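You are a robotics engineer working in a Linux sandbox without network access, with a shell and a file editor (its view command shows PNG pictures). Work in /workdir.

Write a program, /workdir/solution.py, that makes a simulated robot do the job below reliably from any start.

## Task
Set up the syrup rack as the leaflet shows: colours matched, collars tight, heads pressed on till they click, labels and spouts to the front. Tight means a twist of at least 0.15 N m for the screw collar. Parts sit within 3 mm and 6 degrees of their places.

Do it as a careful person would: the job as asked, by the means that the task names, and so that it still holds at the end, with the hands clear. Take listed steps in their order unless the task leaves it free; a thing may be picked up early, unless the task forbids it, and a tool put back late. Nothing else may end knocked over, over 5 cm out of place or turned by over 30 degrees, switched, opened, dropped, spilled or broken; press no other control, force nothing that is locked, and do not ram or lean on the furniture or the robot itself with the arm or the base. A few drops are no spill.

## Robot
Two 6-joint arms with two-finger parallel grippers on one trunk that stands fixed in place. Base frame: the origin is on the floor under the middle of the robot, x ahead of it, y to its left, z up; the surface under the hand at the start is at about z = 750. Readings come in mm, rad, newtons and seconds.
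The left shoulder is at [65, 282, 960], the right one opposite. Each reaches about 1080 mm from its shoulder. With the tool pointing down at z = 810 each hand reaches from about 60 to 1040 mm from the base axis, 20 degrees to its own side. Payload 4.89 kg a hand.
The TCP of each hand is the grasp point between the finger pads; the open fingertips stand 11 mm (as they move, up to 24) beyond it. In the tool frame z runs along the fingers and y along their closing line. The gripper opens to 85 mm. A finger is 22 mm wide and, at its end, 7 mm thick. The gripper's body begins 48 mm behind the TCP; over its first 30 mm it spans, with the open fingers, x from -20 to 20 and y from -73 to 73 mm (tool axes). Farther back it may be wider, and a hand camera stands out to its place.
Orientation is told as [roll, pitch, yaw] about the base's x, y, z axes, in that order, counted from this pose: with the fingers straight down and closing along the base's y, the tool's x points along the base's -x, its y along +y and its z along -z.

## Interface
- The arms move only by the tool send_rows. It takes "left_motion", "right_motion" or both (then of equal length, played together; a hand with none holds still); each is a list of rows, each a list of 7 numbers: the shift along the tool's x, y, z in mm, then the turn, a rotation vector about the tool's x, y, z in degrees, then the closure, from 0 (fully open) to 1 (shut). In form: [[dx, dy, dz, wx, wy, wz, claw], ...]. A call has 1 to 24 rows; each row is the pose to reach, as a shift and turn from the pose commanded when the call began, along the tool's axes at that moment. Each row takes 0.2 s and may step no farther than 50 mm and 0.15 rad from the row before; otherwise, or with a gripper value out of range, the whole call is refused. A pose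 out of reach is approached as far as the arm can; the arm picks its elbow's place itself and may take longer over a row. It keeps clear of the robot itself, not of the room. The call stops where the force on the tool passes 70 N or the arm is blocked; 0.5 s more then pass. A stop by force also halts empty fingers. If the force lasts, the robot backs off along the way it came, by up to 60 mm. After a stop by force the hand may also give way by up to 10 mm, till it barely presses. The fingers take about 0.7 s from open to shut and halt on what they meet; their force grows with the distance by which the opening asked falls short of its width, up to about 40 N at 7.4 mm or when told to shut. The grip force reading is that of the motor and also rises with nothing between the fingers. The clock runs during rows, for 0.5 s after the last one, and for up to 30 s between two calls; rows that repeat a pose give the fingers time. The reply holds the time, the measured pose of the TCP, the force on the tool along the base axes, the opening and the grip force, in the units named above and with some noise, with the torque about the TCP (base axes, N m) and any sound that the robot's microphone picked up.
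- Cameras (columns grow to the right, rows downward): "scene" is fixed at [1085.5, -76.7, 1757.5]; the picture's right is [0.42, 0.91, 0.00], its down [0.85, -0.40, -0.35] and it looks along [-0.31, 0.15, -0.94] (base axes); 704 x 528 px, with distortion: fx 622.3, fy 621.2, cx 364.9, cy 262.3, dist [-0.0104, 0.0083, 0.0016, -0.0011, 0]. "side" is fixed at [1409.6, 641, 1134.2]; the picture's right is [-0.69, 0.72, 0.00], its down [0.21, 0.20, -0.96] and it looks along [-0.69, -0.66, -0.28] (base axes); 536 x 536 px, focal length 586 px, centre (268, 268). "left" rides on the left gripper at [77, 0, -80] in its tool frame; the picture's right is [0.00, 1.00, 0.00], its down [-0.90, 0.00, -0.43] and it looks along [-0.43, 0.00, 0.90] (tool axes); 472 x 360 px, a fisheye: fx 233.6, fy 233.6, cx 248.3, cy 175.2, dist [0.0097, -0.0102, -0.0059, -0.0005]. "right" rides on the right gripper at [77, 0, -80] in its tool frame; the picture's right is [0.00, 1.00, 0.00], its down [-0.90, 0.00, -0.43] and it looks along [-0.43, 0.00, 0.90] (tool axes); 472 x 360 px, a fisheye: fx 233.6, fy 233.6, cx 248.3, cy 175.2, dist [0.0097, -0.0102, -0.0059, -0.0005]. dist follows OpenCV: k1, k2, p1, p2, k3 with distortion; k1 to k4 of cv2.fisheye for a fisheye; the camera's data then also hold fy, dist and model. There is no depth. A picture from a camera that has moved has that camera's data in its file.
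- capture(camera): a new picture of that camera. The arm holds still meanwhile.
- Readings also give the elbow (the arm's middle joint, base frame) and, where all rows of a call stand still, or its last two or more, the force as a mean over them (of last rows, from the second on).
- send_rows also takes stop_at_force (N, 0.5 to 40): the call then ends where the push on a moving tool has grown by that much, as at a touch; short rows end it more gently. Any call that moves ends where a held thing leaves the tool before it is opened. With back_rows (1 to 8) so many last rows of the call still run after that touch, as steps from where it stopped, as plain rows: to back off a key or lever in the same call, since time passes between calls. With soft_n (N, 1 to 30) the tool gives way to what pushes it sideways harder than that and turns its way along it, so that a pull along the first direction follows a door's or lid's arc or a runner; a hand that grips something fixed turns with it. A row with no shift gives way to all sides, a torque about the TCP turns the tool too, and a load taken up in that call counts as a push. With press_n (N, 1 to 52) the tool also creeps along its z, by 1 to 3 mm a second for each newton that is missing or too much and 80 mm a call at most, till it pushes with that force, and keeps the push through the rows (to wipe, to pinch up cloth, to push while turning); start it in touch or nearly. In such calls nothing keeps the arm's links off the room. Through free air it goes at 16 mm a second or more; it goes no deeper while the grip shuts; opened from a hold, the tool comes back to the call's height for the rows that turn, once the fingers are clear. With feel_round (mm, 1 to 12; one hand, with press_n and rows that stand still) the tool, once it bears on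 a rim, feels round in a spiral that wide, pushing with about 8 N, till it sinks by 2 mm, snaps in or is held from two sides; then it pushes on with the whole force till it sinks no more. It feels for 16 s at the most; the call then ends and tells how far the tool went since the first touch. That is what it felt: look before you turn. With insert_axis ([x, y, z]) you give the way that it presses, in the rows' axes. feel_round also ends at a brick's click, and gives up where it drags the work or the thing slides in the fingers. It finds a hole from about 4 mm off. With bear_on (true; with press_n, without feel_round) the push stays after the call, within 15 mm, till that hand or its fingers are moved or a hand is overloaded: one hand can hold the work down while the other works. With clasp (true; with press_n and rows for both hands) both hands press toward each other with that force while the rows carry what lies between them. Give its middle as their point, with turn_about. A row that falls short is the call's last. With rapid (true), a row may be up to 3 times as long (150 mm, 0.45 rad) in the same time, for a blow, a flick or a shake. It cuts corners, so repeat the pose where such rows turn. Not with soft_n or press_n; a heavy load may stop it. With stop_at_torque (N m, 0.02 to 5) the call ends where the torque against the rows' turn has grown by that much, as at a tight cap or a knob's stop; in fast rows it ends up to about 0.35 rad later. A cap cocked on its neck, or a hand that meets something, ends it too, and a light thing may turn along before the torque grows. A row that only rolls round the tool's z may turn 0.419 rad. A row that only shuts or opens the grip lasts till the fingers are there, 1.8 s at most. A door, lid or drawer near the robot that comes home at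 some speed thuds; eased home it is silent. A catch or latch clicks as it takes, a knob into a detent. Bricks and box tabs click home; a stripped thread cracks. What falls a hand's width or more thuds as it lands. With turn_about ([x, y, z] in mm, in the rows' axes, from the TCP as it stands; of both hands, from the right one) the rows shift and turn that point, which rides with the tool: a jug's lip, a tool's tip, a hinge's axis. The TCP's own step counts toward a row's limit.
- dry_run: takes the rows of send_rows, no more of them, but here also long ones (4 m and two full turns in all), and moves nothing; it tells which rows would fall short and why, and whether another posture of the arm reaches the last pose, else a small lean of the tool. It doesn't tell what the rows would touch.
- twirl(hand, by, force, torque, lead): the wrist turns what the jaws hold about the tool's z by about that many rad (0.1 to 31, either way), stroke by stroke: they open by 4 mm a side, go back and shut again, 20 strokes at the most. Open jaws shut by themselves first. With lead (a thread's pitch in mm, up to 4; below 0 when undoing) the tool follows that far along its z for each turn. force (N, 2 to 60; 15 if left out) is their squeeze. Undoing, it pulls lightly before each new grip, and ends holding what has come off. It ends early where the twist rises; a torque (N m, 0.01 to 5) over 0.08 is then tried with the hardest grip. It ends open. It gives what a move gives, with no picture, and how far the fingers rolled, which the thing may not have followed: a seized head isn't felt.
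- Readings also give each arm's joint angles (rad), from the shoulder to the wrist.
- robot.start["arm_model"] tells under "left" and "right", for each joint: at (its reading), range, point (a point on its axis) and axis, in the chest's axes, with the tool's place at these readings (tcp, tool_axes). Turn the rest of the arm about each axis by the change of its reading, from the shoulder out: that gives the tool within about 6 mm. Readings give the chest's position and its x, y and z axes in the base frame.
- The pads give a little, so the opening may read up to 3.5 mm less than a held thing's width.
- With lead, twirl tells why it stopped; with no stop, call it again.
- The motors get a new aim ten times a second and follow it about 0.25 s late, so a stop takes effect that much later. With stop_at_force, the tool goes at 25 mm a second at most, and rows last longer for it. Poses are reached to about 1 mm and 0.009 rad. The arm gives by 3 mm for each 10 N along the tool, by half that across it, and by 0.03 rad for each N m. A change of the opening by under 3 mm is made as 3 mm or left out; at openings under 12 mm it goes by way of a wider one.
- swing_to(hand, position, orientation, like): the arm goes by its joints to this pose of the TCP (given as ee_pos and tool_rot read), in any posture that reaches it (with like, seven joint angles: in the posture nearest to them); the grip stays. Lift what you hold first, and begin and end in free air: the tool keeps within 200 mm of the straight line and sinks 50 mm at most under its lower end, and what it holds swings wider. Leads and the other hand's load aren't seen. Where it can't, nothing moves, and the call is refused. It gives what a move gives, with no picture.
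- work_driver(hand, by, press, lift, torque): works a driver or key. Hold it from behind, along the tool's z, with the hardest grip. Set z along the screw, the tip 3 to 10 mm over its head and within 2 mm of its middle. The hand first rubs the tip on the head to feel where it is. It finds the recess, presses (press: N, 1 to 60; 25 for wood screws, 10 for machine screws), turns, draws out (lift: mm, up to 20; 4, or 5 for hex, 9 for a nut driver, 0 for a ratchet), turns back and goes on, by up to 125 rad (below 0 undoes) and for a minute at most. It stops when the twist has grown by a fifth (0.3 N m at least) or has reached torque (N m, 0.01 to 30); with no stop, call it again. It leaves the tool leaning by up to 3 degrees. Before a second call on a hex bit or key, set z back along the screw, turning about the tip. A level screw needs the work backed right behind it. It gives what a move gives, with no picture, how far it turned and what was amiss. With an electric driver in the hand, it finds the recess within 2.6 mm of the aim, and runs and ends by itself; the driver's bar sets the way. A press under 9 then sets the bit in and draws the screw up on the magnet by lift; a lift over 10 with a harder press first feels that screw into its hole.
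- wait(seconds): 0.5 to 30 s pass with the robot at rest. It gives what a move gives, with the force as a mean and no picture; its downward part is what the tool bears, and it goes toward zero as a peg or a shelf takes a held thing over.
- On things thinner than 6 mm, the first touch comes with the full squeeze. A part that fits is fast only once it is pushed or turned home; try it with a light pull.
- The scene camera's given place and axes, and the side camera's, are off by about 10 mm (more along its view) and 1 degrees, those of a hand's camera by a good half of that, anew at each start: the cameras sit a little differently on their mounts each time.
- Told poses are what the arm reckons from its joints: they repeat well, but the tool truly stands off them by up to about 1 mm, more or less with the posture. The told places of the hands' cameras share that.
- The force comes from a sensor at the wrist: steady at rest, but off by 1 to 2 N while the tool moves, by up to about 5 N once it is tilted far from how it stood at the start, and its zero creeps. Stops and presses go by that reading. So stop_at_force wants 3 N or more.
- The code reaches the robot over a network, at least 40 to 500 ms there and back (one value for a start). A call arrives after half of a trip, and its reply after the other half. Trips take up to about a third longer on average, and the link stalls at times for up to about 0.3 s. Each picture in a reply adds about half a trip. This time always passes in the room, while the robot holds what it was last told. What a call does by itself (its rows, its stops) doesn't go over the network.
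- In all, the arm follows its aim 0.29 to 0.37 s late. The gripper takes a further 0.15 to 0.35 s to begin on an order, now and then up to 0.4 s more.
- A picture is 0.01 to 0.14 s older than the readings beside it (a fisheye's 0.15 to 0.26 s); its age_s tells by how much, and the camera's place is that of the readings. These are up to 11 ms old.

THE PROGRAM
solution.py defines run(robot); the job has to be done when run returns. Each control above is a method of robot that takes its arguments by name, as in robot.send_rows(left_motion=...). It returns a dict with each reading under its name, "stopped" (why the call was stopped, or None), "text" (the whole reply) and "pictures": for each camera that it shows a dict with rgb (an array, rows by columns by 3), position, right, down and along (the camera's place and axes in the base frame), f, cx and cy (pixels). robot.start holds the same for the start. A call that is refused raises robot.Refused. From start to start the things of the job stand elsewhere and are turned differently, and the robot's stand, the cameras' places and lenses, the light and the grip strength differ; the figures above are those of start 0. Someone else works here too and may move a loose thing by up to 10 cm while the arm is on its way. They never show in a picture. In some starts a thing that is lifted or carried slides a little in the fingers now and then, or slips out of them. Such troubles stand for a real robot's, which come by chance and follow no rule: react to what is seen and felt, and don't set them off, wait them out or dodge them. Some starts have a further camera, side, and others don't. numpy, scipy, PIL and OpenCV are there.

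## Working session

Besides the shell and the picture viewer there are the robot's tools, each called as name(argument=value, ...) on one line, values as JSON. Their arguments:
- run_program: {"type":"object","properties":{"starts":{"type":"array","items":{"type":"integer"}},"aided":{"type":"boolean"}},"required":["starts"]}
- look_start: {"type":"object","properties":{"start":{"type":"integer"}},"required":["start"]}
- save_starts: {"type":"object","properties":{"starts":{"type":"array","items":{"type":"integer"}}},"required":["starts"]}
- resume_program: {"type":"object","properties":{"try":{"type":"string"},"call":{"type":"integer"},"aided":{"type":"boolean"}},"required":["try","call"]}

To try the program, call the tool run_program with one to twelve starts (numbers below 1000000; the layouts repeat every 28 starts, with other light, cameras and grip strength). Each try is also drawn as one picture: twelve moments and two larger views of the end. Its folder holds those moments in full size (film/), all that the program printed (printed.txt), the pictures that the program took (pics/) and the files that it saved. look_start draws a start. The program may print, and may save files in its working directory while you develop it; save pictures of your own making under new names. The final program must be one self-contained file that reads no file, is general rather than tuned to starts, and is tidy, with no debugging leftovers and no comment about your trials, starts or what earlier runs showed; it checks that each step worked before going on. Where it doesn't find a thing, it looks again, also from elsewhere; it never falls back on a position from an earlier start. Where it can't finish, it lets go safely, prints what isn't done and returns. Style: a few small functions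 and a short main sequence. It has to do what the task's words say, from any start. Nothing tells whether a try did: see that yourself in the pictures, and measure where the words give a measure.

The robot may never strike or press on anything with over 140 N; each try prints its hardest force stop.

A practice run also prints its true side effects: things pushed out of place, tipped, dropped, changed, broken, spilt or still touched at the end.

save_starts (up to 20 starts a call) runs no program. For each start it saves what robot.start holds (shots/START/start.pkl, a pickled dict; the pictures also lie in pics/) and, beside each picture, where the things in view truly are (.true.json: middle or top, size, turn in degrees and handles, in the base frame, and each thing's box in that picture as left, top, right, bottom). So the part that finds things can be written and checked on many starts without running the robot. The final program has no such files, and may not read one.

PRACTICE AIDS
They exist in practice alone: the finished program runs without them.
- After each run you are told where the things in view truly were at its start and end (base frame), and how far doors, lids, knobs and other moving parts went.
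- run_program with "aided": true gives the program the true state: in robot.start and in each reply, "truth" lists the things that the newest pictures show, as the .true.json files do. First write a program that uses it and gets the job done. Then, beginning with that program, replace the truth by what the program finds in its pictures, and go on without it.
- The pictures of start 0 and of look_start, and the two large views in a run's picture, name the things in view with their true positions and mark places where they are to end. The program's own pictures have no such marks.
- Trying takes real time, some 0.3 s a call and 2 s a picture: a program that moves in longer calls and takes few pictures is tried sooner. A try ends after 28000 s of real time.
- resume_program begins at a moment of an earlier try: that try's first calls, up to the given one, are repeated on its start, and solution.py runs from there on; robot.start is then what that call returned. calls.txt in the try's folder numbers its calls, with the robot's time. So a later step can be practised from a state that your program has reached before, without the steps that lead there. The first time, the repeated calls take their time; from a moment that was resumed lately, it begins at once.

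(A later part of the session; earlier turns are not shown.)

run_program(starts=[3002,3003,3004,3005,3006,3007,3008,3009,3010,3011,3012,3013])

```text
start 3002: the program ran to its end; ended at 1015 s after 362 calls; force stops 0; side effects: none; picture: runs/035_start3002/film.png
truly, at the start (base frame, mm): syrup rack middle [707.0, -122.0, 768.0], turned -130.0 degrees; vanilla flask middle [857.0, -376.0, 825.0], turned -78.0 degrees; cream pump middle [645.0, 160.0, 840.0], turned 90.0 degrees; caramel flask middle [626.0, -394.0, 825.0], turned 81.0 degrees; orange pump middle [645.0, 232.0, 840.0], turned 90.0 degrees; mint flask middle [731.0, -377.0, 825.0], turned 101.0 degrees; green pump middle [645.0, 88.0, 840.0], turned 90.0 degrees; screw collar middle [815.0, 88.0, 766.0], turned 90.0 degrees; cream pump head middle [744.0, 232.0, 768.0], turned 90.0 degrees; screw collar middle [815.0, 160.0, 766.0], turned 90.0 degrees; orange pump head middle [744.0, 88.0, 768.0], turned 90.0 degrees; screw collar middle [815.0, 232.0, 766.0], turned 90.0 degrees; green pump head middle [744.0, 160.0, 768.0], turned 90.0 degrees; coffee cup middle [427.0, 188.0, 784.0], turned 175.0 degrees; leaflet middle [451.0, -113.0, 883.0], turned 87.0 degrees; saucer middle [410.0, 368.0, 761.0], turned -97.0 degrees
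truly, at the end (base frame, mm): syrup rack middle [706.0, -122.0, 768.0], turned -130.0 degrees; vanilla flask middle [752.0, -68.0, 827.0], turned -129.0 degrees; cream pump middle [752.0, -67.0, 858.0], turned -44.0 degrees; caramel flask middle [707.0, -123.0, 827.0], turned -131.0 degrees; orange pump middle [707.0, -123.0, 858.0], turned -53.0 degrees; mint flask middle [659.0, -178.0, 827.0], turned -130.0 degrees; green pump middle [659.0, -177.0, 858.0], turned -37.0 degrees; screw collar middle [659.0, -178.0, 892.0], turned 112.0 degrees; cream pump head middle [742.0, -58.0, 939.0], turned -131.0 degrees; screw collar middle [752.0, -68.0, 892.0], turned 126.0 degrees; orange pump head middle [696.0, -114.0, 939.0], turned -130.0 degrees; screw collar middle [707.0, -123.0, 892.0], turned 127.0 degrees; green pump head middle [649.0, -168.0, 939.0], turned -130.0 degrees; wooden tray middle [429.0, -512.0, 757.0], turned 86.0 degrees; saucer middle [410.0, 368.0, 761.0], turned -97.0 degrees

start 3003: the program ran to its end; ended at 1292 s after 497 calls; force stops 0; side effects: none; picture: runs/035_start3003/film.png
truly, at the start (base frame, mm): syrup rack middle [791.0, 74.0, 768.0], turned 90.0 degrees; vanilla flask middle [894.0, -174.0, 825.0], turned 54.0 degrees; cream pump middle [695.0, 360.0, 840.0], turned 90.0 degrees; caramel flask middle [675.0, -193.0, 825.0], turned -90.0 degrees; orange pump middle [695.0, 432.0, 840.0], turned 90.0 degrees; mint flask middle [729.0, -286.0, 775.0], turned 69.0 degrees; green pump middle [695.0, 288.0, 840.0], turned 90.0 degrees; screw collar middle [865.0, 288.0, 766.0], turned 90.0 degrees; cream pump head middle [790.0, 447.0, 768.0], turned -140.0 degrees; screw collar middle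 [865.0, 360.0, 766.0], turned 90.0 degrees; orange pump head middle [794.0, 288.0, 768.0], turned 90.0 degrees; screw collar middle [877.0, 437.0, 766.0], turned 35.0 degrees; green pump head middle [799.0, 364.0, 768.0], turned -46.0 degrees; coffee cup middle [459.0, 388.0, 784.0], turned -179.0 degrees; leaflet middle [513.0, 104.0, 883.0], turned 91.0 degrees; narrow draining board middle [774.0, -149.0, 753.0], turned 88.0 degrees
truly, at the end (base frame, mm): syrup rack middle [747.0, 46.0, 768.0], turned 89.0 degrees; vanilla flask middle [747.0, -27.0, 827.0], turned 91.0 degrees; cream pump middle [746.0, -26.0, 858.0], turned 166.0 degrees; caramel flask middle [747.0, 46.0, 827.0], turned 91.0 degrees; orange pump middle [747.0, 46.0, 858.0], turned -170.0 degrees; mint flask middle [749.0, 117.0, 827.0], turned 90.0 degrees; green pump middle [749.0, 117.0, 858.0], turned -173.0 degrees; screw collar middle [749.0, 117.0, 892.0], turned -19.0 degrees; cream pump head middle [760.0, -27.0, 939.0], turned 90.0 degrees; screw collar middle [747.0, -27.0, 892.0], turned -17.0 degrees; orange pump head middle [760.0, 46.0, 939.0], turned 89.0 degrees; screw collar middle [747.0, 46.0, 892.0], turned -33.0 degrees; green pump head middle [763.0, 117.0, 939.0], turned 90.0 degrees; saucer middle [456.0, 540.0, 761.0], turned -85.0 degrees; coffee cup middle [459.0, 388.0, 784.0], turned -179.0 degrees; cloth napkin middle [335.0, 429.0, 752.0], its own corners [[286.0, 490.0, 751.0], [280.0, 476.0, 753.0], [285.0, 478.0, 753.0], [286.0, 483.0, 755.0]], 28% lying open
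Setback: the green flask slipped out of the fingers.
Setback: the rack slipped out of the fingers.
Setback: the fingers did not get the collar.

start 3004: the program ran to its end; ended at 1165 s after 408 calls; force stops 0; side effects: none; picture: runs/035_start3004/film.png
truly, at the start (base frame, mm): syrup rack middle [713.0, 135.0, 768.0], turned -171.0 degrees; vanilla flask middle [782.0, -199.0, 825.0], turned -51.0 degrees; cream pump middle [645.0, 360.0, 840.0], turned 90.0 degrees; caramel flask middle [771.0, -106.0, 825.0], turned -105.0 degrees; orange pump middle [645.0, 432.0, 840.0], turned 90.0 degrees; mint flask middle [586.0, -182.0, 825.0], turned -89.0 degrees; green pump middle [645.0, 288.0, 840.0], turned 90.0 degrees; screw collar middle [815.0, 288.0, 766.0], turned 90.0 degrees; cream pump head middle [744.0, 454.0, 768.0], turned -107.0 degrees; screw collar middle [815.0, 360.0, 766.0], turned 90.0 degrees; orange pump head middle [744.0, 288.0, 768.0], turned 90.0 degrees; screw collar middle [815.0, 432.0, 766.0], turned 90.0 degrees; green pump head middle [744.0, 360.0, 768.0], turned 90.0 degrees; saucer middle [499.0, 549.0, 761.0], turned -92.0 degrees; leaflet middle [440.0, 100.0, 883.0], turned 90.0 degrees; wide draining board middle [730.0, 360.0, 814.0], turned 90.0 degrees
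truly, at the end (base frame, mm): syrup rack middle [681.0, 104.0, 768.0], turned -171.0 degrees; vanilla flask middle [753.0, 116.0, 827.0], turned -169.0 degrees; cream pump middle [753.0, 116.0, 858.0], turned -80.0 degrees; caramel flask middle [682.0, 105.0, 827.0], turned -170.0 degrees; orange pump middle [681.0, 104.0, 858.0], turned -59.0 degrees; mint flask middle [610.0, 92.0, 827.0], turned -169.0 degrees; green pump middle [610.0, 92.0, 858.0], turned -82.0 degrees; screw collar middle [610.0, 92.0, 892.0], turned 58.0 degrees; cream pump head middle [751.0, 130.0, 939.0], turned -172.0 degrees; screw collar middle [753.0, 116.0, 892.0], turned 128.0 degrees; orange pump head middle [679.0, 118.0, 939.0], turned -171.0 degrees; screw collar middle [682.0, 105.0, 892.0], turned 70.0 degrees; green pump head middle [607.0, 105.0, 939.0], turned -171.0 degrees; coffee cup middle [389.0, 382.0, 784.0], turned 179.0 degrees; saucer middle [499.0, 549.0, 761.0], turned -92.0 degrees; cloth napkin middle [285.0, 429.0, 752.0], its own corners [[236.0, 490.0, 751.0], [230.0, 476.0, 753.0], [235.0, 478.0, 753.0], [236.0, 483.0, 755.0]], 28% lying open

start 3005: the program ran to its end; ended at 890 s after 323 calls; force stops 0; side effects: none; picture: runs/035_start3005/film.png
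truly, at the start (base frame, mm): syrup rack middle [699.0, 42.0, 768.0], turned -115.0 degrees; vanilla flask middle [779.0, -213.0, 825.0], turned 56.0 degrees; cream pump middle [645.0, 310.0, 840.0], turned 90.0 degrees; caramel flask middle [633.0, -239.0, 825.0], turned 65.0 degrees; orange pump middle [645.0, 382.0, 840.0], turned 90.0 degrees; mint flask middle [720.0, -133.0, 825.0], turned -157.0 degrees; green pump middle [645.0, 238.0, 840.0], turned 90.0 degrees; screw collar middle [824.0, 252.0, 766.0], turned -18.0 degrees; cream pump head middle [744.0, 382.0, 768.0], turned 90.0 degrees; screw collar middle [815.0, 310.0, 766.0], turned 90.0 degrees; orange pump head middle [744.0, 238.0, 768.0], turned 90.0 degrees; screw collar middle [815.0, 382.0, 766.0], turned 90.0 degrees; green pump head middle [744.0, 310.0, 768.0], turned 90.0 degrees; wide draining board middle [730.0, 310.0, 814.0], turned 90.0 degrees; narrow draining board middle [711.0, -183.0, 753.0], turned 99.0 degrees; leaflet middle [440.0, 50.0, 883.0], turned 90.0 degrees
truly, at the end (base frame, mm): syrup rack middle [699.0, 42.0, 768.0], turned -115.0 degrees; vanilla flask middle [730.0, 107.0, 827.0], turned -113.0 degrees; cream pump middle [730.0, 108.0, 858.0], turned -21.0 degrees; caramel flask middle [700.0, 42.0, 827.0], turned -114.0 degrees; orange pump middle [700.0, 43.0, 858.0], turned 16.0 degrees; mint flask middle [670.0, -23.0, 827.0], turned -115.0 degrees; green pump middle [670.0, -23.0, 858.0], turned -32.0 degrees; screw collar middle [670.0, -23.0, 892.0], turned 72.0 degrees; cream pump head middle [717.0, 113.0, 939.0], turned -115.0 degrees; screw collar middle [700.0, 42.0, 892.0], turned 149.0 degrees; orange pump head middle [687.0, 48.0,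 939.0], turned -114.0 degrees; screw collar middle [730.0, 107.0, 892.0], turned 173.0 degrees; green pump head middle [658.0, -18.0, 939.0], turned -115.0 degrees; saucer middle [406.0, 512.0, 761.0], turned -81.0 degrees; coffee cup middle [413.0, 334.0, 784.0], turned -175.0 degrees; wooden tray middle [402.0, -332.0, 757.0], turned 89.0 degrees

start 3006: the program ran to its end; ended at 1146 s after 431 calls; force stops 0; side effects: none; picture: runs/035_start3006/film.png
truly, at the start (base frame, mm): syrup rack middle [850.0, 93.0, 768.0], turned 37.0 degrees; vanilla flask middle [923.0, -77.0, 823.0], turned 141.0 degrees; cream pump middle [745.0, 360.0, 840.0], turned 90.0 degrees; caramel flask middle [959.0, -187.0, 825.0], turned -99.0 degrees; orange pump middle [745.0, 432.0, 840.0], turned 90.0 degrees; mint flask middle [827.0, -287.0, 775.0], turned -177.0 degrees; green pump middle [745.0, 288.0, 840.0], turned 90.0 degrees; screw collar middle [915.0, 288.0, 766.0], turned 90.0 degrees; cream pump head middle [844.0, 432.0, 768.0], turned 90.0 degrees; screw collar middle [915.0, 360.0, 766.0], turned 90.0 degrees; orange pump head middle [844.0, 288.0, 768.0], turned 90.0 degrees; screw collar middle [915.0, 432.0, 766.0], turned 90.0 degrees; green pump head middle [836.0, 354.0, 768.0], turned -22.0 degrees; leaflet middle [571.0, 99.0, 883.0], turned 88.0 degrees; coffee cup middle [518.0, 380.0, 784.0], turned -179.0 degrees; wide draining board middle [830.0, 360.0, 814.0], turned 90.0 degrees
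truly, at the end (base frame, mm): syrup rack middle [738.0, 60.0, 768.0], turned 91.0 degrees; vanilla flask middle [739.0, -11.0, 827.0], turned 92.0 degrees; cream pump middle [740.0, -11.0, 858.0], turned -172.0 degrees; caramel flask middle [738.0, 60.0, 827.0], turned 93.0 degrees; orange pump middle [738.0, 60.0, 858.0], turned 169.0 degrees; mint flask middle [738.0, 133.0, 827.0], turned 92.0 degrees; green pump middle [737.0, 132.0, 858.0], turned 174.0 degrees; screw collar middle [738.0, 133.0, 892.0], turned -12.0 degrees; cream pump head middle [753.0, -12.0, 939.0], turned 88.0 degrees; screw collar middle [738.0, 60.0, 892.0], turned 20.0 degrees; orange pump head middle [752.0, 60.0, 939.0], turned 89.0 degrees; screw collar middle [739.0, -11.0, 892.0], turned -25.0 degrees; green pump head middle [751.0, 133.0, 939.0], turned 91.0 degrees; saucer middle [521.0, 566.0, 761.0], turned -62.0 degrees; coffee cup middle [518.0, 380.0, 784.0], turned -179.0 degrees; cloth napkin middle [385.0, 429.0, 752.0], its own corners [[336.0, 490.0, 751.0], [330.0, 476.0, 753.0], [335.0, 478.0, 753.0], [336.0, 483.0, 755.0]], 28% lying open

start 3007: the program ran to its end; ended at 2048 s after 694 calls; force stops 0; side effects: syrup head vanilla on the floor; picture: runs/035_start3007/film.png
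truly, at the start (base frame, mm): syrup rack middle [728.0, -5.0, 768.0], turned 88.0 degrees; vanilla flask middle [814.0, -247.0, 825.0], turned 93.0 degrees; cream pump middle [645.0, 260.0, 840.0], turned 90.0 degrees; caramel flask middle [736.0, -318.0, 824.0], turned 125.0 degrees; orange pump middle [645.0, 332.0, 840.0], turned 90.0 degrees; mint flask middle [651.0, -116.0, 775.0], turned -152.0 degrees; green pump middle [645.0, 188.0, 840.0], turned 90.0 degrees; screw collar middle [815.0, 188.0, 766.0], turned 90.0 degrees; cream pump head middle [732.0, 331.0, 768.0], turned 128.0 degrees; screw collar middle [815.0, 260.0, 766.0], turned 90.0 degrees; orange pump head middle [744.0, 188.0, 768.0], turned 90.0 degrees; screw collar middle [815.0, 332.0, 766.0], turned 90.0 degrees; green pump head middle [744.0, 260.0, 768.0], turned 90.0 degrees; leaflet middle [453.0, -15.0, 883.0], turned 89.0 degrees; coffee cup middle [426.0, 283.0, 784.0], turned 179.0 degrees; wide draining board middle [730.0, 260.0, 814.0], turned 90.0 degrees
truly, at the end (base frame, mm): syrup rack middle [728.0, -5.0, 768.0], turned 88.0 degrees; vanilla flask middle [725.0, -76.0, 827.0], turned 89.0 degrees; cream pump middle [725.0, -76.0, 858.0], turned -178.0 degrees; caramel flask middle [729.0, -5.0, 827.0], turned 89.0 degrees; orange pump middle [728.0, -5.0, 858.0], turned -175.0 degrees; mint flask middle [731.0, 67.0, 827.0], turned 89.0 degrees; green pump middle [732.0, 66.0, 858.0], turned 153.0 degrees; screw collar middle [731.0, 67.0, 892.0], turned -15.0 degrees; cream pump head middle [2174.0, 87.0, 9.0], turned 24.0 degrees; screw collar middle [729.0, -5.0, 892.0], turned -17.0 degrees; orange pump head middle [742.0, -6.0, 939.0], turned 86.0 degrees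; screw collar middle [725.0, -76.0, 892.0], turned -11.0 degrees; green pump head middle [745.0, 65.0, 939.0], turned 86.0 degrees; saucer middle [462.0, 462.0, 761.0], turned -69.0 degrees; wooden tray middle [404.0, -405.0, 757.0], turned 94.0 degrees; coffee cup middle [426.0, 283.0, 784.0], turned 179.0 degrees
Setback: the fingers did not get the collar.
Setback: the cream head slipped out of the fingers.
Setback: the cream head is nowhere to be seen.
Setback: the cream head is nowhere to be seen.
Setback: the cream head is nowhere to be seen.
Setback: the cream head is nowhere to be seen.
Not done: the cream set, from its head on.

start 3008: the program ran to its end; ended at 1120 s after 382 calls; force stops 0; side effects: none; picture: runs/035_start3008/film.png
truly, at the start (base frame, mm): syrup rack middle [716.0, 62.0, 768.0], turned 174.0 degrees; vanilla flask middle [592.0, -323.0, 775.0], turned -125.0 degrees; cream pump middle [645.0, 310.0, 840.0], turned 90.0 degrees; caramel flask middle [711.0, -148.0, 825.0], turned -142.0 degrees; orange pump middle [645.0, 382.0, 840.0], turned 90.0 degrees; mint flask middle [746.0, -333.0, 775.0], turned 95.0 degrees; green pump middle [645.0, 238.0, 840.0], turned 90.0 degrees; screw collar middle [815.0, 238.0, 766.0], turned 90.0 degrees; cream pump head middle [718.0, 370.0, 768.0], turned -108.0 degrees; screw collar middle [815.0, 310.0, 766.0], turned 90.0 degrees; orange pump head middle [744.0, 238.0, 768.0], turned 90.0 degrees; screw collar middle [815.0, 382.0, 766.0], turned 90.0 degrees; green pump head middle [744.0, 310.0, 768.0], turned 90.0 degrees; leaflet middle [457.0, 20.0, 883.0], turned 87.0 degrees; coffee cup middle [415.0, 338.0, 784.0], turned 175.0 degrees; saucer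 middle [455.0, 516.0, 761.0], turned -117.0 degrees
truly, at the end (base frame, mm): syrup rack middle [716.0, 62.0, 768.0], turned 174.0 degrees; vanilla flask middle [788.0, 54.0, 827.0], turned 175.0 degrees; cream pump middle [788.0, 54.0, 858.0], turned -100.0 degrees; caramel flask middle [715.0, 62.0, 827.0], turned 174.0 degrees; orange pump middle [716.0, 62.0, 858.0], turned -85.0 degrees; mint flask middle [645.0, 69.0, 827.0], turned 175.0 degrees; green pump middle [645.0, 68.0, 858.0], turned -101.0 degrees; screw collar middle [645.0, 69.0, 892.0], turned 74.0 degrees; cream pump head middle [789.0, 68.0, 939.0], turned 173.0 degrees; screw collar middle [715.0, 62.0, 892.0], turned 60.0 degrees; orange pump head middle [717.0, 75.0, 939.0], turned 174.0 degrees; screw collar middle [788.0, 54.0, 892.0], turned 70.0 degrees; green pump head middle [646.0, 82.0, 939.0], turned 174.0 degrees; saucer middle [455.0, 516.0, 761.0], turned -117.0 degrees; coffee cup middle [415.0, 338.0, 784.0], turned 175.0 degrees; wooden tray middle [429.0, -369.0, 757.0], turned 92.0 degrees

start 3009: the program ran to its end; ended at 1116 s after 385 calls; force stops 0; side effects: none; picture: runs/035_start3009/film.png
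truly, at the start (base frame, mm): syrup rack middle [746.0, 8.0, 768.0], turned 163.0 degrees; vanilla flask middle [854.0, -238.0, 825.0], turned 76.0 degrees; cream pump middle [645.0, 260.0, 840.0], turned 90.0 degrees; caramel flask middle [622.0, -276.0, 825.0], turned -131.0 degrees; orange pump middle [645.0, 332.0, 840.0], turned 90.0 degrees; mint flask middle [741.0, -278.0, 825.0], turned 29.0 degrees; green pump middle [645.0, 188.0, 840.0], turned 90.0 degrees; screw collar middle [815.0, 188.0, 766.0], turned 90.0 degrees; cream pump head middle [744.0, 332.0, 768.0], turned 90.0 degrees; screw collar middle [815.0, 260.0, 766.0], turned 90.0 degrees; orange pump head middle [744.0, 188.0, 768.0], turned 90.0 degrees; screw collar middle [831.0, 342.0, 766.0], turned 133.0 degrees; green pump head middle [751.0, 271.0, 768.0], turned 138.0 degrees; leaflet middle [462.0, -22.0, 883.0], turned 94.0 degrees; wide draining board middle [730.0, 260.0, 814.0], turned 90.0 degrees; narrow draining board middle [724.0, -229.0, 753.0], turned 90.0 degrees
truly, at the end (base frame, mm): syrup rack middle [729.0, 24.0, 768.0], turned 163.0 degrees; vanilla flask middle [798.0, 3.0, 827.0], turned 164.0 degrees; cream pump middle [798.0, 3.0, 858.0], turned -70.0 degrees; caramel flask middle [729.0, 23.0, 827.0], turned 165.0 degrees; orange pump middle [729.0, 23.0, 858.0], turned -119.0 degrees; mint flask middle [661.0, 44.0, 827.0], turned 163.0 degrees; green pump middle [661.0, 44.0, 858.0], turned -126.0 degrees; screw collar middle [661.0, 44.0, 892.0], turned 41.0 degrees; cream pump head middle [801.0, 16.0, 939.0], turned 166.0 degrees; screw collar middle [729.0, 23.0, 892.0], turned 60.0 degrees; orange pump head middle [733.0, 36.0, 939.0], turned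 162.0 degrees; screw collar middle [798.0, 3.0, 892.0], turned 109.0 degrees; green pump head middle [665.0, 58.0, 939.0], turned 164.0 degrees; saucer middle [423.0, 453.0, 761.0], turned -103.0 degrees; wooden tray middle [435.0, -426.0, 757.0], turned 90.0 degrees; coffee cup middle [394.0, 286.0, 784.0], turned -175.0 degrees

start 3010: the program ran to its end; ended at 1149 s after 428 calls; force stops 0; side effects: none; picture: runs/035_start3010/film.png
truly, at the start (base frame, mm): syrup rack middle [719.0, 36.0, 768.0], turned -9.0 degrees; vanilla flask middle [709.0, -56.0, 788.0], turned -96.0 degrees; cream pump middle [645.0, 310.0, 840.0], turned 90.0 degrees; caramel flask middle [532.0, -178.0, 818.0], turned 176.0 degrees; orange pump middle [645.0, 382.0, 840.0], turned 90.0 degrees; mint flask middle [673.0, -329.0, 775.0], turned 69.0 degrees; green pump middle [645.0, 238.0, 840.0], turned 90.0 degrees; screw collar middle [815.0, 238.0, 766.0], turned 90.0 degrees; cream pump head middle [744.0, 382.0, 768.0], turned 90.0 degrees; screw collar middle [815.0, 310.0, 766.0], turned 90.0 degrees; orange pump head middle [744.0, 238.0, 768.0], turned 90.0 degrees; screw collar middle [830.0, 391.0, 766.0], turned 108.0 degrees; green pump head middle [744.0, 310.0, 768.0], turned 90.0 degrees; wide draining board middle [730.0, 310.0, 814.0], turned 90.0 degrees; leaflet middle [440.0, 50.0, 883.0], turned 90.0 degrees; narrow draining board middle [720.0, -190.0, 753.0], turned 90.0 degrees
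truly, at the end (base frame, mm): syrup rack middle [719.0, 36.0, 768.0], turned -9.0 degrees; vanilla flask middle [647.0, 47.0, 827.0], turned -12.0 degrees; cream pump middle [647.0, 47.0, 858.0], turned 82.0 degrees; caramel flask middle [719.0, 36.0, 827.0], turned -8.0 degrees; orange pump middle [720.0, 36.0, 858.0], turned 104.0 degrees; mint flask middle [790.0, 25.0, 827.0], turned -8.0 degrees; green pump middle [790.0, 25.0, 858.0], turned 75.0 degrees; screw collar middle [790.0, 25.0, 892.0], turned -112.0 degrees; cream pump head middle [645.0, 33.0, 939.0], turned -9.0 degrees; screw collar middle [719.0, 36.0, 892.0], turned -110.0 degrees; orange pump head middle [718.0, 22.0, 939.0], turned -9.0 degrees; screw collar middle [647.0, 47.0, 892.0], turned -103.0 degrees; green pump head middle [788.0, 11.0, 939.0], turned -7.0 degrees; saucer middle [492.0, 511.0, 761.0], turned -75.0 degrees; coffee cup middle [416.0, 340.0, 784.0], turned -180.0 degrees; wooden tray middle [431.0, -380.0, 757.0], turned 91.0 degrees
Setback: the fingers did not get the collar.

start 3011: the program ran to its end; ended at 1017 s after 398 calls; force stops 0; side effects: none; picture: runs/035_start3011/film.png
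truly, at the start (base frame, mm): syrup rack middle [700.0, -23.0, 768.0], turned -7.0 degrees; vanilla flask middle [688.0, -104.0, 797.0], turned -97.0 degrees; cream pump middle [645.0, 260.0, 840.0], turned 90.0 degrees; caramel flask middle [623.0, -274.0, 825.0], turned 69.0 degrees; orange pump middle [645.0, 332.0, 840.0], turned 90.0 degrees; mint flask middle [718.0, -273.0, 825.0], turned -156.0 degrees; green pump middle [645.0, 188.0, 840.0], turned 90.0 degrees; screw collar middle [815.0, 188.0, 766.0], turned 90.0 degrees; cream pump head middle [744.0, 332.0, 768.0], turned 90.0 degrees; screw collar middle [815.0, 260.0, 766.0], turned 90.0 degrees; orange pump head middle [744.0, 188.0, 768.0], turned 90.0 degrees; screw collar middle [815.0, 332.0, 766.0], turned 90.0 degrees; green pump head middle [744.0, 260.0, 768.0], turned 90.0 degrees; wide draining board middle [730.0, 260.0, 814.0], turned 90.0 degrees; leaflet middle [440.0, 0.0, 883.0], turned 90.0 degrees; coffee cup middle [419.0, 292.0, 784.0], turned 177.0 degrees
truly, at the end (base frame, mm): syrup rack middle [700.0, -23.0, 768.0], turned -7.0 degrees; vanilla flask middle [629.0, -15.0, 827.0], turned -5.0 degrees; cream pump middle [628.0, -15.0, 858.0], turned 94.0 degrees; caramel flask middle [701.0, -23.0, 827.0], turned -6.0 degrees; orange pump middle [700.0, -23.0, 858.0], turned 86.0 degrees; mint flask middle [771.0, -32.0, 827.0], turned -6.0 degrees; green pump middle [771.0, -32.0, 858.0], turned 86.0 degrees; screw collar middle [629.0, -15.0, 892.0], turned -108.0 degrees; cream pump head middle [627.0, -29.0, 939.0], turned -7.0 degrees; screw collar middle [771.0, -32.0, 892.0], turned -114.0 degrees; orange pump head middle [699.0, -36.0, 939.0], turned -7.0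 degrees; screw collar middle [701.0, -23.0, 892.0], turned -112.0 degrees; green pump head middle [769.0, -46.0, 939.0], turned -5.0 degrees; saucer middle [425.0, 459.0, 761.0], turned -76.0 degrees; wooden tray middle [418.0, -409.0, 757.0], turned 83.0 degrees; coffee cup middle [419.0, 292.0, 784.0], turned 177.0 degrees
Setback: the green pump is not where it was.

start 3012: the program ran to its end; ended at 1103 s after 383 calls; force stops 0; side effects: none; picture: runs/035_start3012/film.png
truly, at the start (base frame, mm): syrup rack middle [734.0, -29.0, 768.0], turned -141.0 degrees; vanilla flask middle [850.0, -297.0, 825.0], turned 103.0 degrees; cream pump middle [645.0, 260.0, 840.0], turned 90.0 degrees; caramel flask middle [611.0, -297.0, 825.0], turned -151.0 degrees; orange pump middle [645.0, 332.0, 840.0], turned 90.0 degrees; mint flask middle [716.0, -264.0, 825.0], turned 115.0 degrees; green pump middle [645.0, 188.0, 840.0], turned 90.0 degrees; screw collar middle [815.0, 188.0, 766.0], turned 90.0 degrees; cream pump head middle [724.0, 339.0, 768.0], turned 46.0 degrees; screw collar middle [815.0, 260.0, 766.0], turned 90.0 degrees; orange pump head middle [744.0, 188.0, 768.0], turned 90.0 degrees; screw collar middle [805.0, 344.0, 766.0], turned 10.0 degrees; green pump head middle [744.0, 260.0, 768.0], turned 90.0 degrees; wide draining board middle [730.0, 260.0, 814.0], turned 90.0 degrees; leaflet middle [454.0, -29.0, 883.0], turned 91.0 degrees; coffee cup middle [416.0, 290.0, 784.0], turned -180.0 degrees
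truly, at the end (base frame, mm): syrup rack middle [734.0, -29.0, 768.0], turned -142.0 degrees; vanilla flask middle [790.0, 16.0, 827.0], turned -140.0 degrees; cream pump middle [790.0, 15.0, 858.0], turned -37.0 degrees; caramel flask middle [734.0, -29.0, 827.0], turned -141.0 degrees; orange pump middle [734.0, -29.0, 858.0], turned -50.0 degrees; mint flask middle [677.0, -74.0, 827.0], turned -141.0 degrees; green pump middle [677.0, -74.0, 858.0], turned -63.0 degrees; screw collar middle [677.0, -74.0, 892.0], turned 123.0 degrees; cream pump head middle [782.0, 26.0, 939.0], turned -141.0 degrees; screw collar middle [734.0, -29.0, 892.0], turned 120.0 degrees; orange pump head middle [726.0, -18.0, 939.0], turned -142.0 degrees; screw collar middle [790.0, 16.0, 892.0], turned 28.0 degrees; green pump head middle [669.0, -63.0, 939.0], turned -141.0 degrees; saucer middle [466.0, 474.0, 761.0], turned -102.0 degrees; wooden tray middle [380.0, -422.0, 757.0], turned 94.0 degrees; coffee cup middle [416.0, 290.0, 784.0], turned -180.0 degrees
Setback: the orange head slipped out of the fingers.

start 3013: the program ran to its end; ended at 1100 s after 354 calls; force stops 0; side effects: none; picture: runs/035_start3013/film.png
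truly, at the start (base frame, mm): syrup rack middle [778.0, -39.0, 768.0], turned -166.0 degrees; vanilla flask middle [854.0, -260.0, 825.0], turned -142.0 degrees; cream pump middle [695.0, 210.0, 840.0], turned 90.0 degrees; caramel flask middle [686.0, -243.0, 825.0], turned -54.0 degrees; orange pump middle [695.0, 282.0, 840.0], turned 90.0 degrees; mint flask middle [767.0, -237.0, 825.0], turned -1.0 degrees; green pump middle [695.0, 138.0, 840.0], turned 90.0 degrees; screw collar middle [875.0, 136.0, 766.0], turned 127.0 degrees; cream pump head middle [794.0, 282.0, 768.0], turned 90.0 degrees; screw collar middle [865.0, 210.0, 766.0], turned 90.0 degrees; orange pump head middle [794.0, 138.0, 768.0], turned 90.0 degrees; screw collar middle [865.0, 282.0, 766.0], turned 90.0 degrees; green pump head middle [792.0, 198.0, 768.0], turned -46.0 degrees; coffee cup middle [490.0, 237.0, 784.0], turned -174.0 degrees; wide draining board middle [780.0, 210.0, 814.0], turned 90.0 degrees; leaflet middle [490.0, -50.0, 883.0], turned 90.0 degrees
truly, at the end (base frame, mm): syrup rack middle [732.0, -13.0, 768.0], turned -166.0 degrees; vanilla flask middle [802.0, 3.0, 827.0], turned -165.0 degrees; cream pump middle [802.0, 4.0, 858.0], turned 104.0 degrees; caramel flask middle [732.0, -13.0, 827.0], turned -165.0 degrees; orange pump middle [732.0, -13.0, 858.0], turned -98.0 degrees; mint flask middle [662.0, -31.0, 827.0], turned -166.0 degrees; green pump middle [662.0, -31.0, 858.0], turned -78.0 degrees; screw collar middle [662.0, -31.0, 892.0], turned 127.0 degrees; cream pump head middle [799.0, 17.0, 939.0], turned -165.0 degrees; screw collar middle [732.0, -13.0, 892.0], turned 94.0 degrees; orange pump head middle [730.0, 0.0, 939.0],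 turned -168.0 degrees; screw collar middle [802.0, 3.0, 892.0], turned 121.0 degrees; green pump head middle [659.0, -17.0, 939.0], turned -167.0 degrees; wooden tray middle [458.0, -446.0, 757.0], turned 82.0 degrees; saucer middle [523.0, 417.0, 761.0], turned -96.0 degrees
Setback: the rack is not where it was.
```

View /workdir/runs/035_start3007/film.png

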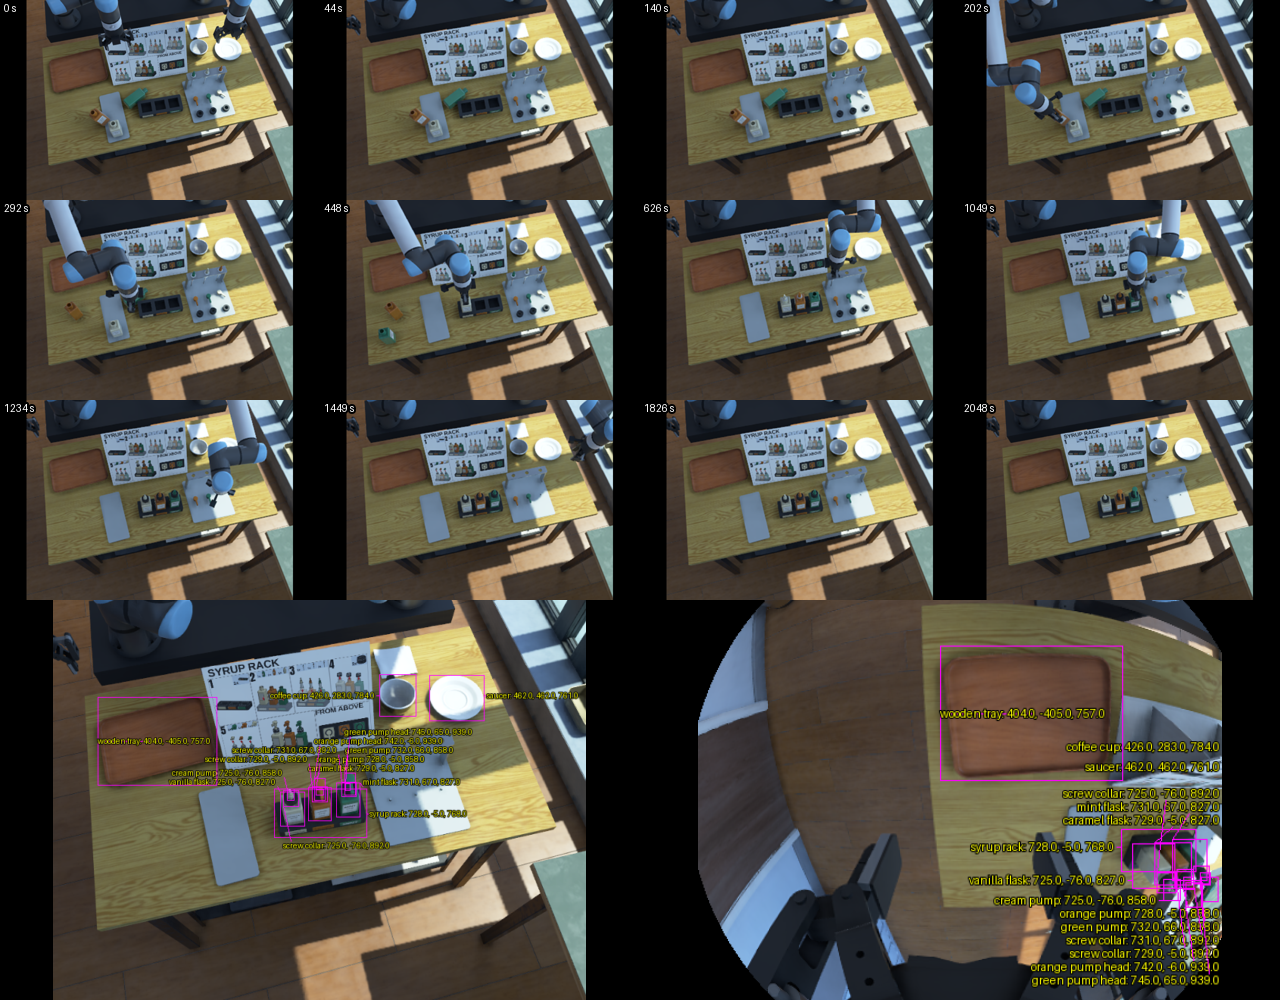

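```bash
cd /workdir && ls runs/035_start3007 && head -5 runs/035_start3007/calls.txt | cut -c1-300 && grep -n -iE 'left the tool|thud|heard|slid' runs/035_start3007/calls.txt | cut -c1-300 | head -20; ls runs/035_start3007/pics | wc -l; cat dev/rp.py | head -40; cat dev/replay.py | head -60
```

```text
calls.txt
film
film.png
pics
printed.txt
solution.py
1 1.9 s send_rows
2 3.9 s send_rows
3 7.3 s send_rows
4 10.3 s send_rows
5 10.4 s capture
372
# helpers for looking into a recorded try
exec(open('/workdir/dev/env.py').read())
import replay as RP
def rec(name):
    start,log=RP.recorded(name); return start,log
def view_at(log,k,err=np.zeros(6)):
    """k = call number (1-based) of a capture"""
    n,a,r=log[k-1]; assert n=='capture',n
    j=k-2
    while 'left_ee_pos' not in log[j][2]: j-=1
    p=r['pictures'][a['camera']]; p={**p,'rgb':cv2.imdecode(p['rgb'],1)}
    v=View(p,robot_balls(log[j][2]),err); v.read=log[j][2]; v.camera=a['camera']; v.truth=r.get('truth'); v.tool=tool_pose(a['camera'],v.read); return v
def cal(name,log):
    f=f'/workdir/cache/cal_{name}.pkl'
    if not os.path.exists(f):
        E={}
        for s in SIDES:
            ks=[k+1 for k,e in enumerate(log) if e[0]=='capture' and e[1]['camera']==s][:6]
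            E[s]=calibrate([view_at(log,k) for k in ks])
        pickle.dump(E,open(f,'wb'))
    return pickle.load(open(f,'rb'))
def cview(name,k):
    s,log=rec(name); E=cal(name,log); return view_at(log,k,E[log[k-1][1]['camera']])
def cell_at(name,k):
    """the program's state at the last snapshot up to call k"""
    sn=[x for x in pickle.load(open(f'/workdir/runs/{name}/snaps.pkl','rb')) if x[0]<=k][-1]
    c=Cell(types.SimpleNamespace(start={})); c.scene.room=sn[2]
    for t,d in zip(c.scene.things,sn[1]): vars(t).update(d)
    for h,d in zip(c.hands,sn[3]): vars(h).update(d); h.load=None if d['load'] is None else c.scene.things[d['load']]
    return c
def bench(s):
    out,T=pickle.load(open(f'/workdir/cache/bench/{s}.pkl','rb'))
    return [View({**p,'rgb':cv2.imdecode(p['rgb'],1)},robot_balls(r),e) for p,r,e in out],T
BENCH=sorted(int(os.path.basename(f)[:-4]) for f in glob.glob('/workdir/cache/bench/*.pkl'))
# replay.py RUN : runs the built solution.py against a recorded try; writes /tmp/replay/trace.txt
import sys,pickle,cv2,os,glob
class End(BaseException): pass
def recorded(name): return pickle.load(open(glob.glob(f'/workdir/runs/{name}/rec.pkl')[0],'rb'))
class Replay:
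    replaying=True; Refused=KeyError
    def __init__(s,name,upto=1e9): s.start,s.log=recorded(name); s.k=0; s.upto=upto
    def __getattr__(s,n):
        def f(**k):
            if s.k>=min(len(s.log),s.upto): raise End(s.k)
            if n=='send_rows' and s.log[s.k][0]=='capture': return dict(s.log[s.k-1][2])
            while n=='capture' and s.k<len(s.log)-1 and s.log[s.k][0]=='send_rows':
                a,r=s.log[s.k][1:]; s.k+=1
                for h in s.cell.hands:
                    if h.side+'_motion' in a: h.reply=r
            if s.log[s.k][0]!=n: raise End(s.k)
            r=dict(s.log[s.k][2]); s.k+=1
            if 'pictures' in r: r['pictures']={c:{**p,'rgb':cv2.imdecode(p['rgb'],1)} for c,p in r['pictures'].items()}
            return r
        return f
def replay(name,upto=1e9,own=False):
    f=f'/workdir/runs/{name}/solution.py' if own else '/workdir/solution.py'
    G={}; exec(compile(open(f).read(),f,'exec'),G); os.makedirs('/tmp/replay',exist_ok=True); os.chdir('/tmp/replay')
    C=G['Cell']; i=C.__init__
    def init(s,r): i(s,r); G['cell']=Replay.cell=s
    C.__init__=init
    try: G['run'](Replay(name,upto))
    except End as e: print('log ends at',e)
    os.chdir('/workdir'); return G
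if __name__=='__main__': replay(sys.argv[1])
```

```bash
cd /workdir && ls runs/035_start3007/pics | grep png | tr '\n' ' ' | cut -c1-3500; echo; awk '{printf "%s:%s:%s ",$1,$2,substr($4,1,1)}' runs/035_start3007/calls.txt | cut -c1-5200; echo; cat runs/035_start3007/printed.txt
```

```text
000_left.png 000_right.png 000_scene.png 000_side.png 006_right.png 009_right.png 011_right.png 015_right.png 018_right.png 022_right.png 027_left.png 030_left.png 033_left.png 037_left.png 040_left.png 044_left.png 047_left.png 049_left.png 053_left.png 060_right.png 063_right.png 066_right.png 068_right.png 073_right.png 076_right.png 078_right.png 082_right.png 084_right.png 105_right.png 108_right.png 110_right.png 113_right.png 116_right.png 118_right.png 122_right.png 124_right.png 129_right.png 132_right.png 135_right.png 137_right.png 139_right.png 159_right.png 161_right.png 164_right.png 166_right.png 170_right.png 173_right.png 175_right.png 179_right.png 183_right.png 192_right.png 199_right.png 201_right.png 211_right.png 217_right.png 220_right.png 230_right.png 236_right.png 241_left.png 249_left.png 255_left.png 258_left.png 268_left.png 274_left.png 276_left.png 285_left.png 291_left.png 294_left.png 306_left.png 308_left.png 311_left.png 314_left.png 317_left.png 326_left.png 367_left.png 369_left.png 375_left.png 378_left.png 387_left.png 400_left.png 402_left.png 408_left.png 411_left.png 420_left.png 426_left.png 428_left.png 434_left.png 437_left.png 447_left.png 449_left.png 451_left.png 454_left.png 458_left.png 460_left.png 462_left.png 465_left.png 467_left.png 470_left.png 474_right.png 476_right.png 479_right.png 482_right.png 484_right.png 487_right.png 492_left.png 495_left.png 497_left.png 501_left.png 505_left.png 507_left.png 510_left.png 512_left.png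 515_left.png 518_left.png 520_left.png 523_left.png 525_left.png 528_left.png 532_right.png 534_right.png 536_right.png 539_right.png 541_right.png 545_right.png 550_left.png 553_left.png 556_left.png 558_left.png 563_left.png 565_left.png 568_left.png 570_left.png 573_left.png 575_left.png 577_left.png 580_left.png 582_left.png 585_left.png 590_right.png 592_right.png 594_right.png 597_right.png 599_right.png 602_right.png 607_left.png 609_left.png 611_left.png 614_left.png 619_left.png 621_left.png 624_left.png 626_left.png 630_left.png 632_left.png 635_left.png 637_left.png 641_left.png 643_left.png 645_left.png 648_left.png 650_left.png 653_left.png 657_right.png 659_right.png 661_right.png 664_right.png 666_right.png 669_right.png 675_left.png 678_left.png 680_left.png 683_left.png 687_left.png 690_left.png 693_left.png 696_left.png 701_left.png 708_left.png 714_left.png 718_left.png 725_left.png 727_left.png 735_left.png 740_left.png 744_left.png 752_left.png 

1:1.9:s 2:3.9:s 3:7.3:s 4:10.3:s 5:10.4:c 6:14.9:s 7:15.0:c 8:19.2:s 9:19.4:c 10:24.2:s 11:26.6:s 12:26.7:c 13:31.4:s 14:31.5:c 15:36.4:s 16:37.3:s 17:37.4:c 18:43.8:s 19:45.1:s 20:48.8:s 21:48.9:c 22:53.3:s 23:53.5:c 24:57.7:s 25:57.8:c 26:62.7:s 27:65.1:s 28:65.2:c 29:69.9:s 30:70.0:c 31:74.9:s 32:75.8:s 33:75.9:c 34:107.5:s 35:107.6:c 36:112.3:s 37:112.4:c 38:117.3:s 39:118.5:s 40:118.6:c 41:139.8:s 42:141.0:s 43:145.8:s 44:148.5:s 45:148.7:c 46:153.5:s 47:154.7:s 48:154.8:c 49:159.7:s 50:159.8:c 51:164.1:s 52:164.2:c 53:169.2:s 54:173.9:s 55:175.3:s 56:175.4:c 57:179.7:s 58:179.8:c 59:184.7:s 60:184.8:c 61:189.7:s 62:191.1:s 63:191.2:c 64:195.9:s 65:196.1:c 66:197.7:s 67:201.7:s 68:203.3:s 69:204.8:s 70:207.0:s 71:209.2:s 72:214.0:s 73:216.1:s 74:217.7:s 75:219.2:s 76:223.0:s 77:225.2:s 78:227.8:s 79:232.6:s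 80:237.4:s 81:241.3:s 82:241.4:c 83:246.3:s 84:247.7:s 85:247.8:c 86:252.7:s 87:252.8:c 88:257.7:s 89:257.8:c 90:262.7:s 91:266.1:s 92:266.2:c 93:270.7:s 94:270.8:c 95:275.7:s 96:276.8:s 97:276.9:c 98:281.6:s 99:281.7:c 100:286.9:s 101:291.6:s 102:296.4:s 103:296.5:c 104:301.4:s 105:302.8:s 106:302.9:c 107:307.8:s 108:307.9:c 109:312.8:s 110:312.9:c 111:317.1:s 112:317.2:c 113:318.9:s 114:322.7:s 115:324.2:s 116:325.8:s 117:328.6:s 118:330.8:s 119:335.7:s 120:338.9:s 121:340.4:s 122:342.0:s 123:345.8:s 124:348.0:s 125:350.4:s 126:355.2:s 127:359.9:s 128:362.5:s 129:362.6:c 130:367.5:s 131:367.6:c 132:372.5:s 133:373.9:s 134:374.0:c 135:378.9:s 136:379.0:c 137:383.9:s 138:387.8:s 139:387.9:c 140:392.8:s 141:393.8:s 142:393.9:c 143:398.4:s 144:398.5:c 145:403.3:s 146:404.3:s 147:404.4:c 148:411.7:s 149:416.5:s 150:418.6:s 151:418.7:c 152:420.4:s 153:424.2:s 154:425.7:s 155:427.3:s 156:429.5:s 157:431.6:s 158:435.8:s 159:435.9:c 160:438.0:s 161:439.6:s 162:443.7:s 163:445.7:s 164:448.2:s 165:448.4:c 166:452.8:s 167:452.9:c 168:454.6:s 169:458.6:s 170:460.1:s 171:461.7:s 172:463.9:s 173:466.0:s 174:470.9:s 175:472.4:s 176:472.5:c 177:474.4:s 178:476.0:s 179:480.2:s 180:482.3:s 181:484.7:s 182:484.8:c 183:489.9:s 184:490.9:s 185:491.0:c 186:492.7:s 187:496.4:s 188:498.0:s 189:499.6:s 190:501.7:s 191:503.9:s 192:508.7:s 193:510.9:s 194:511.0:c 195:513.1:s 196:514.7:s 197:518.8:s 198:520.7:s 199:523.3:s 200:523.4:c 201:529.2:s 202:531.3:s 203:535.9:s 204:536.0:c 205:537.7:s 206:541.7:s 207:543.3:s 208:545.4:s 209:548.6:s 210:553.4:s 211:554.6:s 212:554.7:c 213:556.4:s 214:563.0:s 215:565.1:s 216:567.7:s 217:567.8:c 218:573.1:s 219:574.3:s 220:574.4:c 221:576.1:s 222:580.1:s 223:581.6:s 224:583.2:s 225:585.4:s 226:588.7:s 227:593.5:s 228:594.7:s 229:594.8:c 230:596.5:s 231:598.0:s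 232:604.7:s 233:606.8:s 234:609.4:s 235:609.5:c 236:615.4:s 237:615.5:c 238:617.2:s 239:621.1:s 240:622.7:s 241:624.3:s 242:626.4:s 243:629.8:s 244:634.0:s 245:634.1:c 246:635.8:s 247:637.4:s 248:644.0:s 249:645.9:s 250:648.5:s 251:648.6:c 252:653.7:s 253:656.9:s 254:657.0:c 255:658.7:s 256:662.7:s 257:664.2:s 258:665.8:s 259:668.4:s 260:670.7:s 261:673.1:s 262:677.9:s 263:682.7:s 264:685.2:s 265:685.3:c 266:689.6:s 267:689.7:c 268:694.6:s 269:696.0:s 270:696.1:c 271:701.0:s 272:701.1:c 273:706.7:s 274:711.1:s 275:711.2:c 276:712.9:s 277:716.8:s 278:718.4:s 279:719.9:s 280:722.1:s 281:724.1:s 282:728.9:s 283:730.5:s 284:730.6:c 285:732.3:s 286:733.9:s 287:737.2:s 288:738.8:s 289:740.4:s 290:742.1:s 291:743.6:s 292:745.2:s 293:747.0:s 294:748.5:s 295:750.1:s 296:752.4:s 297:754.0:s 298:755.5:s 299:757.2:s 300:758.8:s 301:760.3:s 302:762.0:s 303:763.6:s 304:765.2:s 305:767.0:s 306:768.5:s 307:770.1:s 308:771.9:s 309:773.5:s 310:775.0:s 311:776.8:s 312:778.4:s 313:779.9:s 314:781.6:s 315:783.2:s 316:784.7:s 317:786.6:s 318:788.1:s 319:789.7:s 320:792.4:s 321:794.4:s 322:797.0:s 323:797.1:c 324:799.5:s 325:799.6:c 326:804.2:s 327:855.6:t 328:857.1:s 329:859.7:s 330:859.8:c 331:865.0:s 332:866.0:s 333:866.1:c 334:867.8:s 335:871.5:s 336:873.1:s 337:874.7:s 338:876.8:s 339:878.8:s 340:883.7:s 341:885.4:s 342:885.5:c 343:887.3:s 344:888.8:s 345:892.4:s 346:894.0:s 347:895.5:s 348:897.2:s 349:898.8:s 350:900.3:s 351:903.3:s 352:905.3:s 353:907.9:s 354:908.0:c 355:910.4:s 356:910.5:c 357:915.1:s 358:957.6:t 359:959.1:s 360:961.5:s 361:961.6:c 362:966.9:s 363:967.9:s 364:968.0:c 365:969.7:s 366:973.4:s 367:975.0:s 368:976.5:s 369:978.7:s 370:980.7:s 371:985.5:s 372:987.3:s 373:987.4:c 374:989.1:s 375:990.7:s 376:994.7:s 377:996.6:s 378:999.2:s 379:999.3:c 380:1001.8:s 381:1001.9:c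 382:1006.5:s 383:1049.3:t 384:1050.9:s 385:1053.4:s 386:1053.5:c 387:1058.8:s 388:1061.6:s 389:1061.7:c 390:1063.4:s 391:1067.4:s 392:1068.9:s 393:1070.5:s 394:1072.7:s 395:1074.6:s 396:1078.8:s 397:1083.6:s 398:1084.8:s 399:1084.9:c 400:1089.8:s 401:1089.9:c 402:1094.8:s 403:1094.9:c 404:1099.8:s 405:1101.1:s 406:1101.2:c 407:1111.2:s 408:1113.6:s 409:1113.7:c 410:1118.2:s 411:1118.3:c 412:1122.6:s 413:1122.7:c 414:1127.6:s 415:1129.9:s 416:1130.0:c 417:1134.7:s 418:1134.8:c 419:1139.7:s 420:1140.7:s 421:1140.8:c 422:1156.1:s 423:1157.5:s 424:1161.1:s 425:1161.2:c 426:1165.7:s 427:1165.8:c 428:1170.0:s 429:1170.1:c 430:1175.0:s 431:1177.4:s 432:1177.5:c 433:1182.2:s 434:1182.3:c 435:1187.2:s 436:1188.1:s 437:1188.2:c 438:1208.6:s 439:1210.0:s 440:1214.8:s 441

Setback: the fingers did not get the collar.
Setback: the cream head slipped out of the fingers.
Setback: the cream head is nowhere to be seen.
Setback: the cream head is nowhere to be seen.
Setback: the cream head is nowhere to be seen.
Setback: the cream head is nowhere to be seen.
Not done: the cream set, from its head on.
```

```bash
cd /workdir && python3 - <<'EOF'
import cv2,numpy as np
def mont(run,names,out,cols=3):
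    ims=[]
    for n in names:
        im=cv2.imread(f'runs/{run}/pics/{n}.png'); im=cv2.resize(im,None,fx=1.3,fy=1.3); cv2.putText(im,n,(5,20),0,0.7,(0,255,255),2); ims.append(im)
    while len(ims)%cols: ims.append(np.zeros_like(ims[0]))
    cv2.imwrite(out,np.vstack([np.hstack(ims[i:i+cols]) for i in range(0,len(ims),cols)]))
mont('035_start3007',['291_left','294_left','306_left','308_left','317_left','326_left','437_left','447_left','449_left'],'/tmp/m3007.png')
EOF
```

```text
(no output)
```

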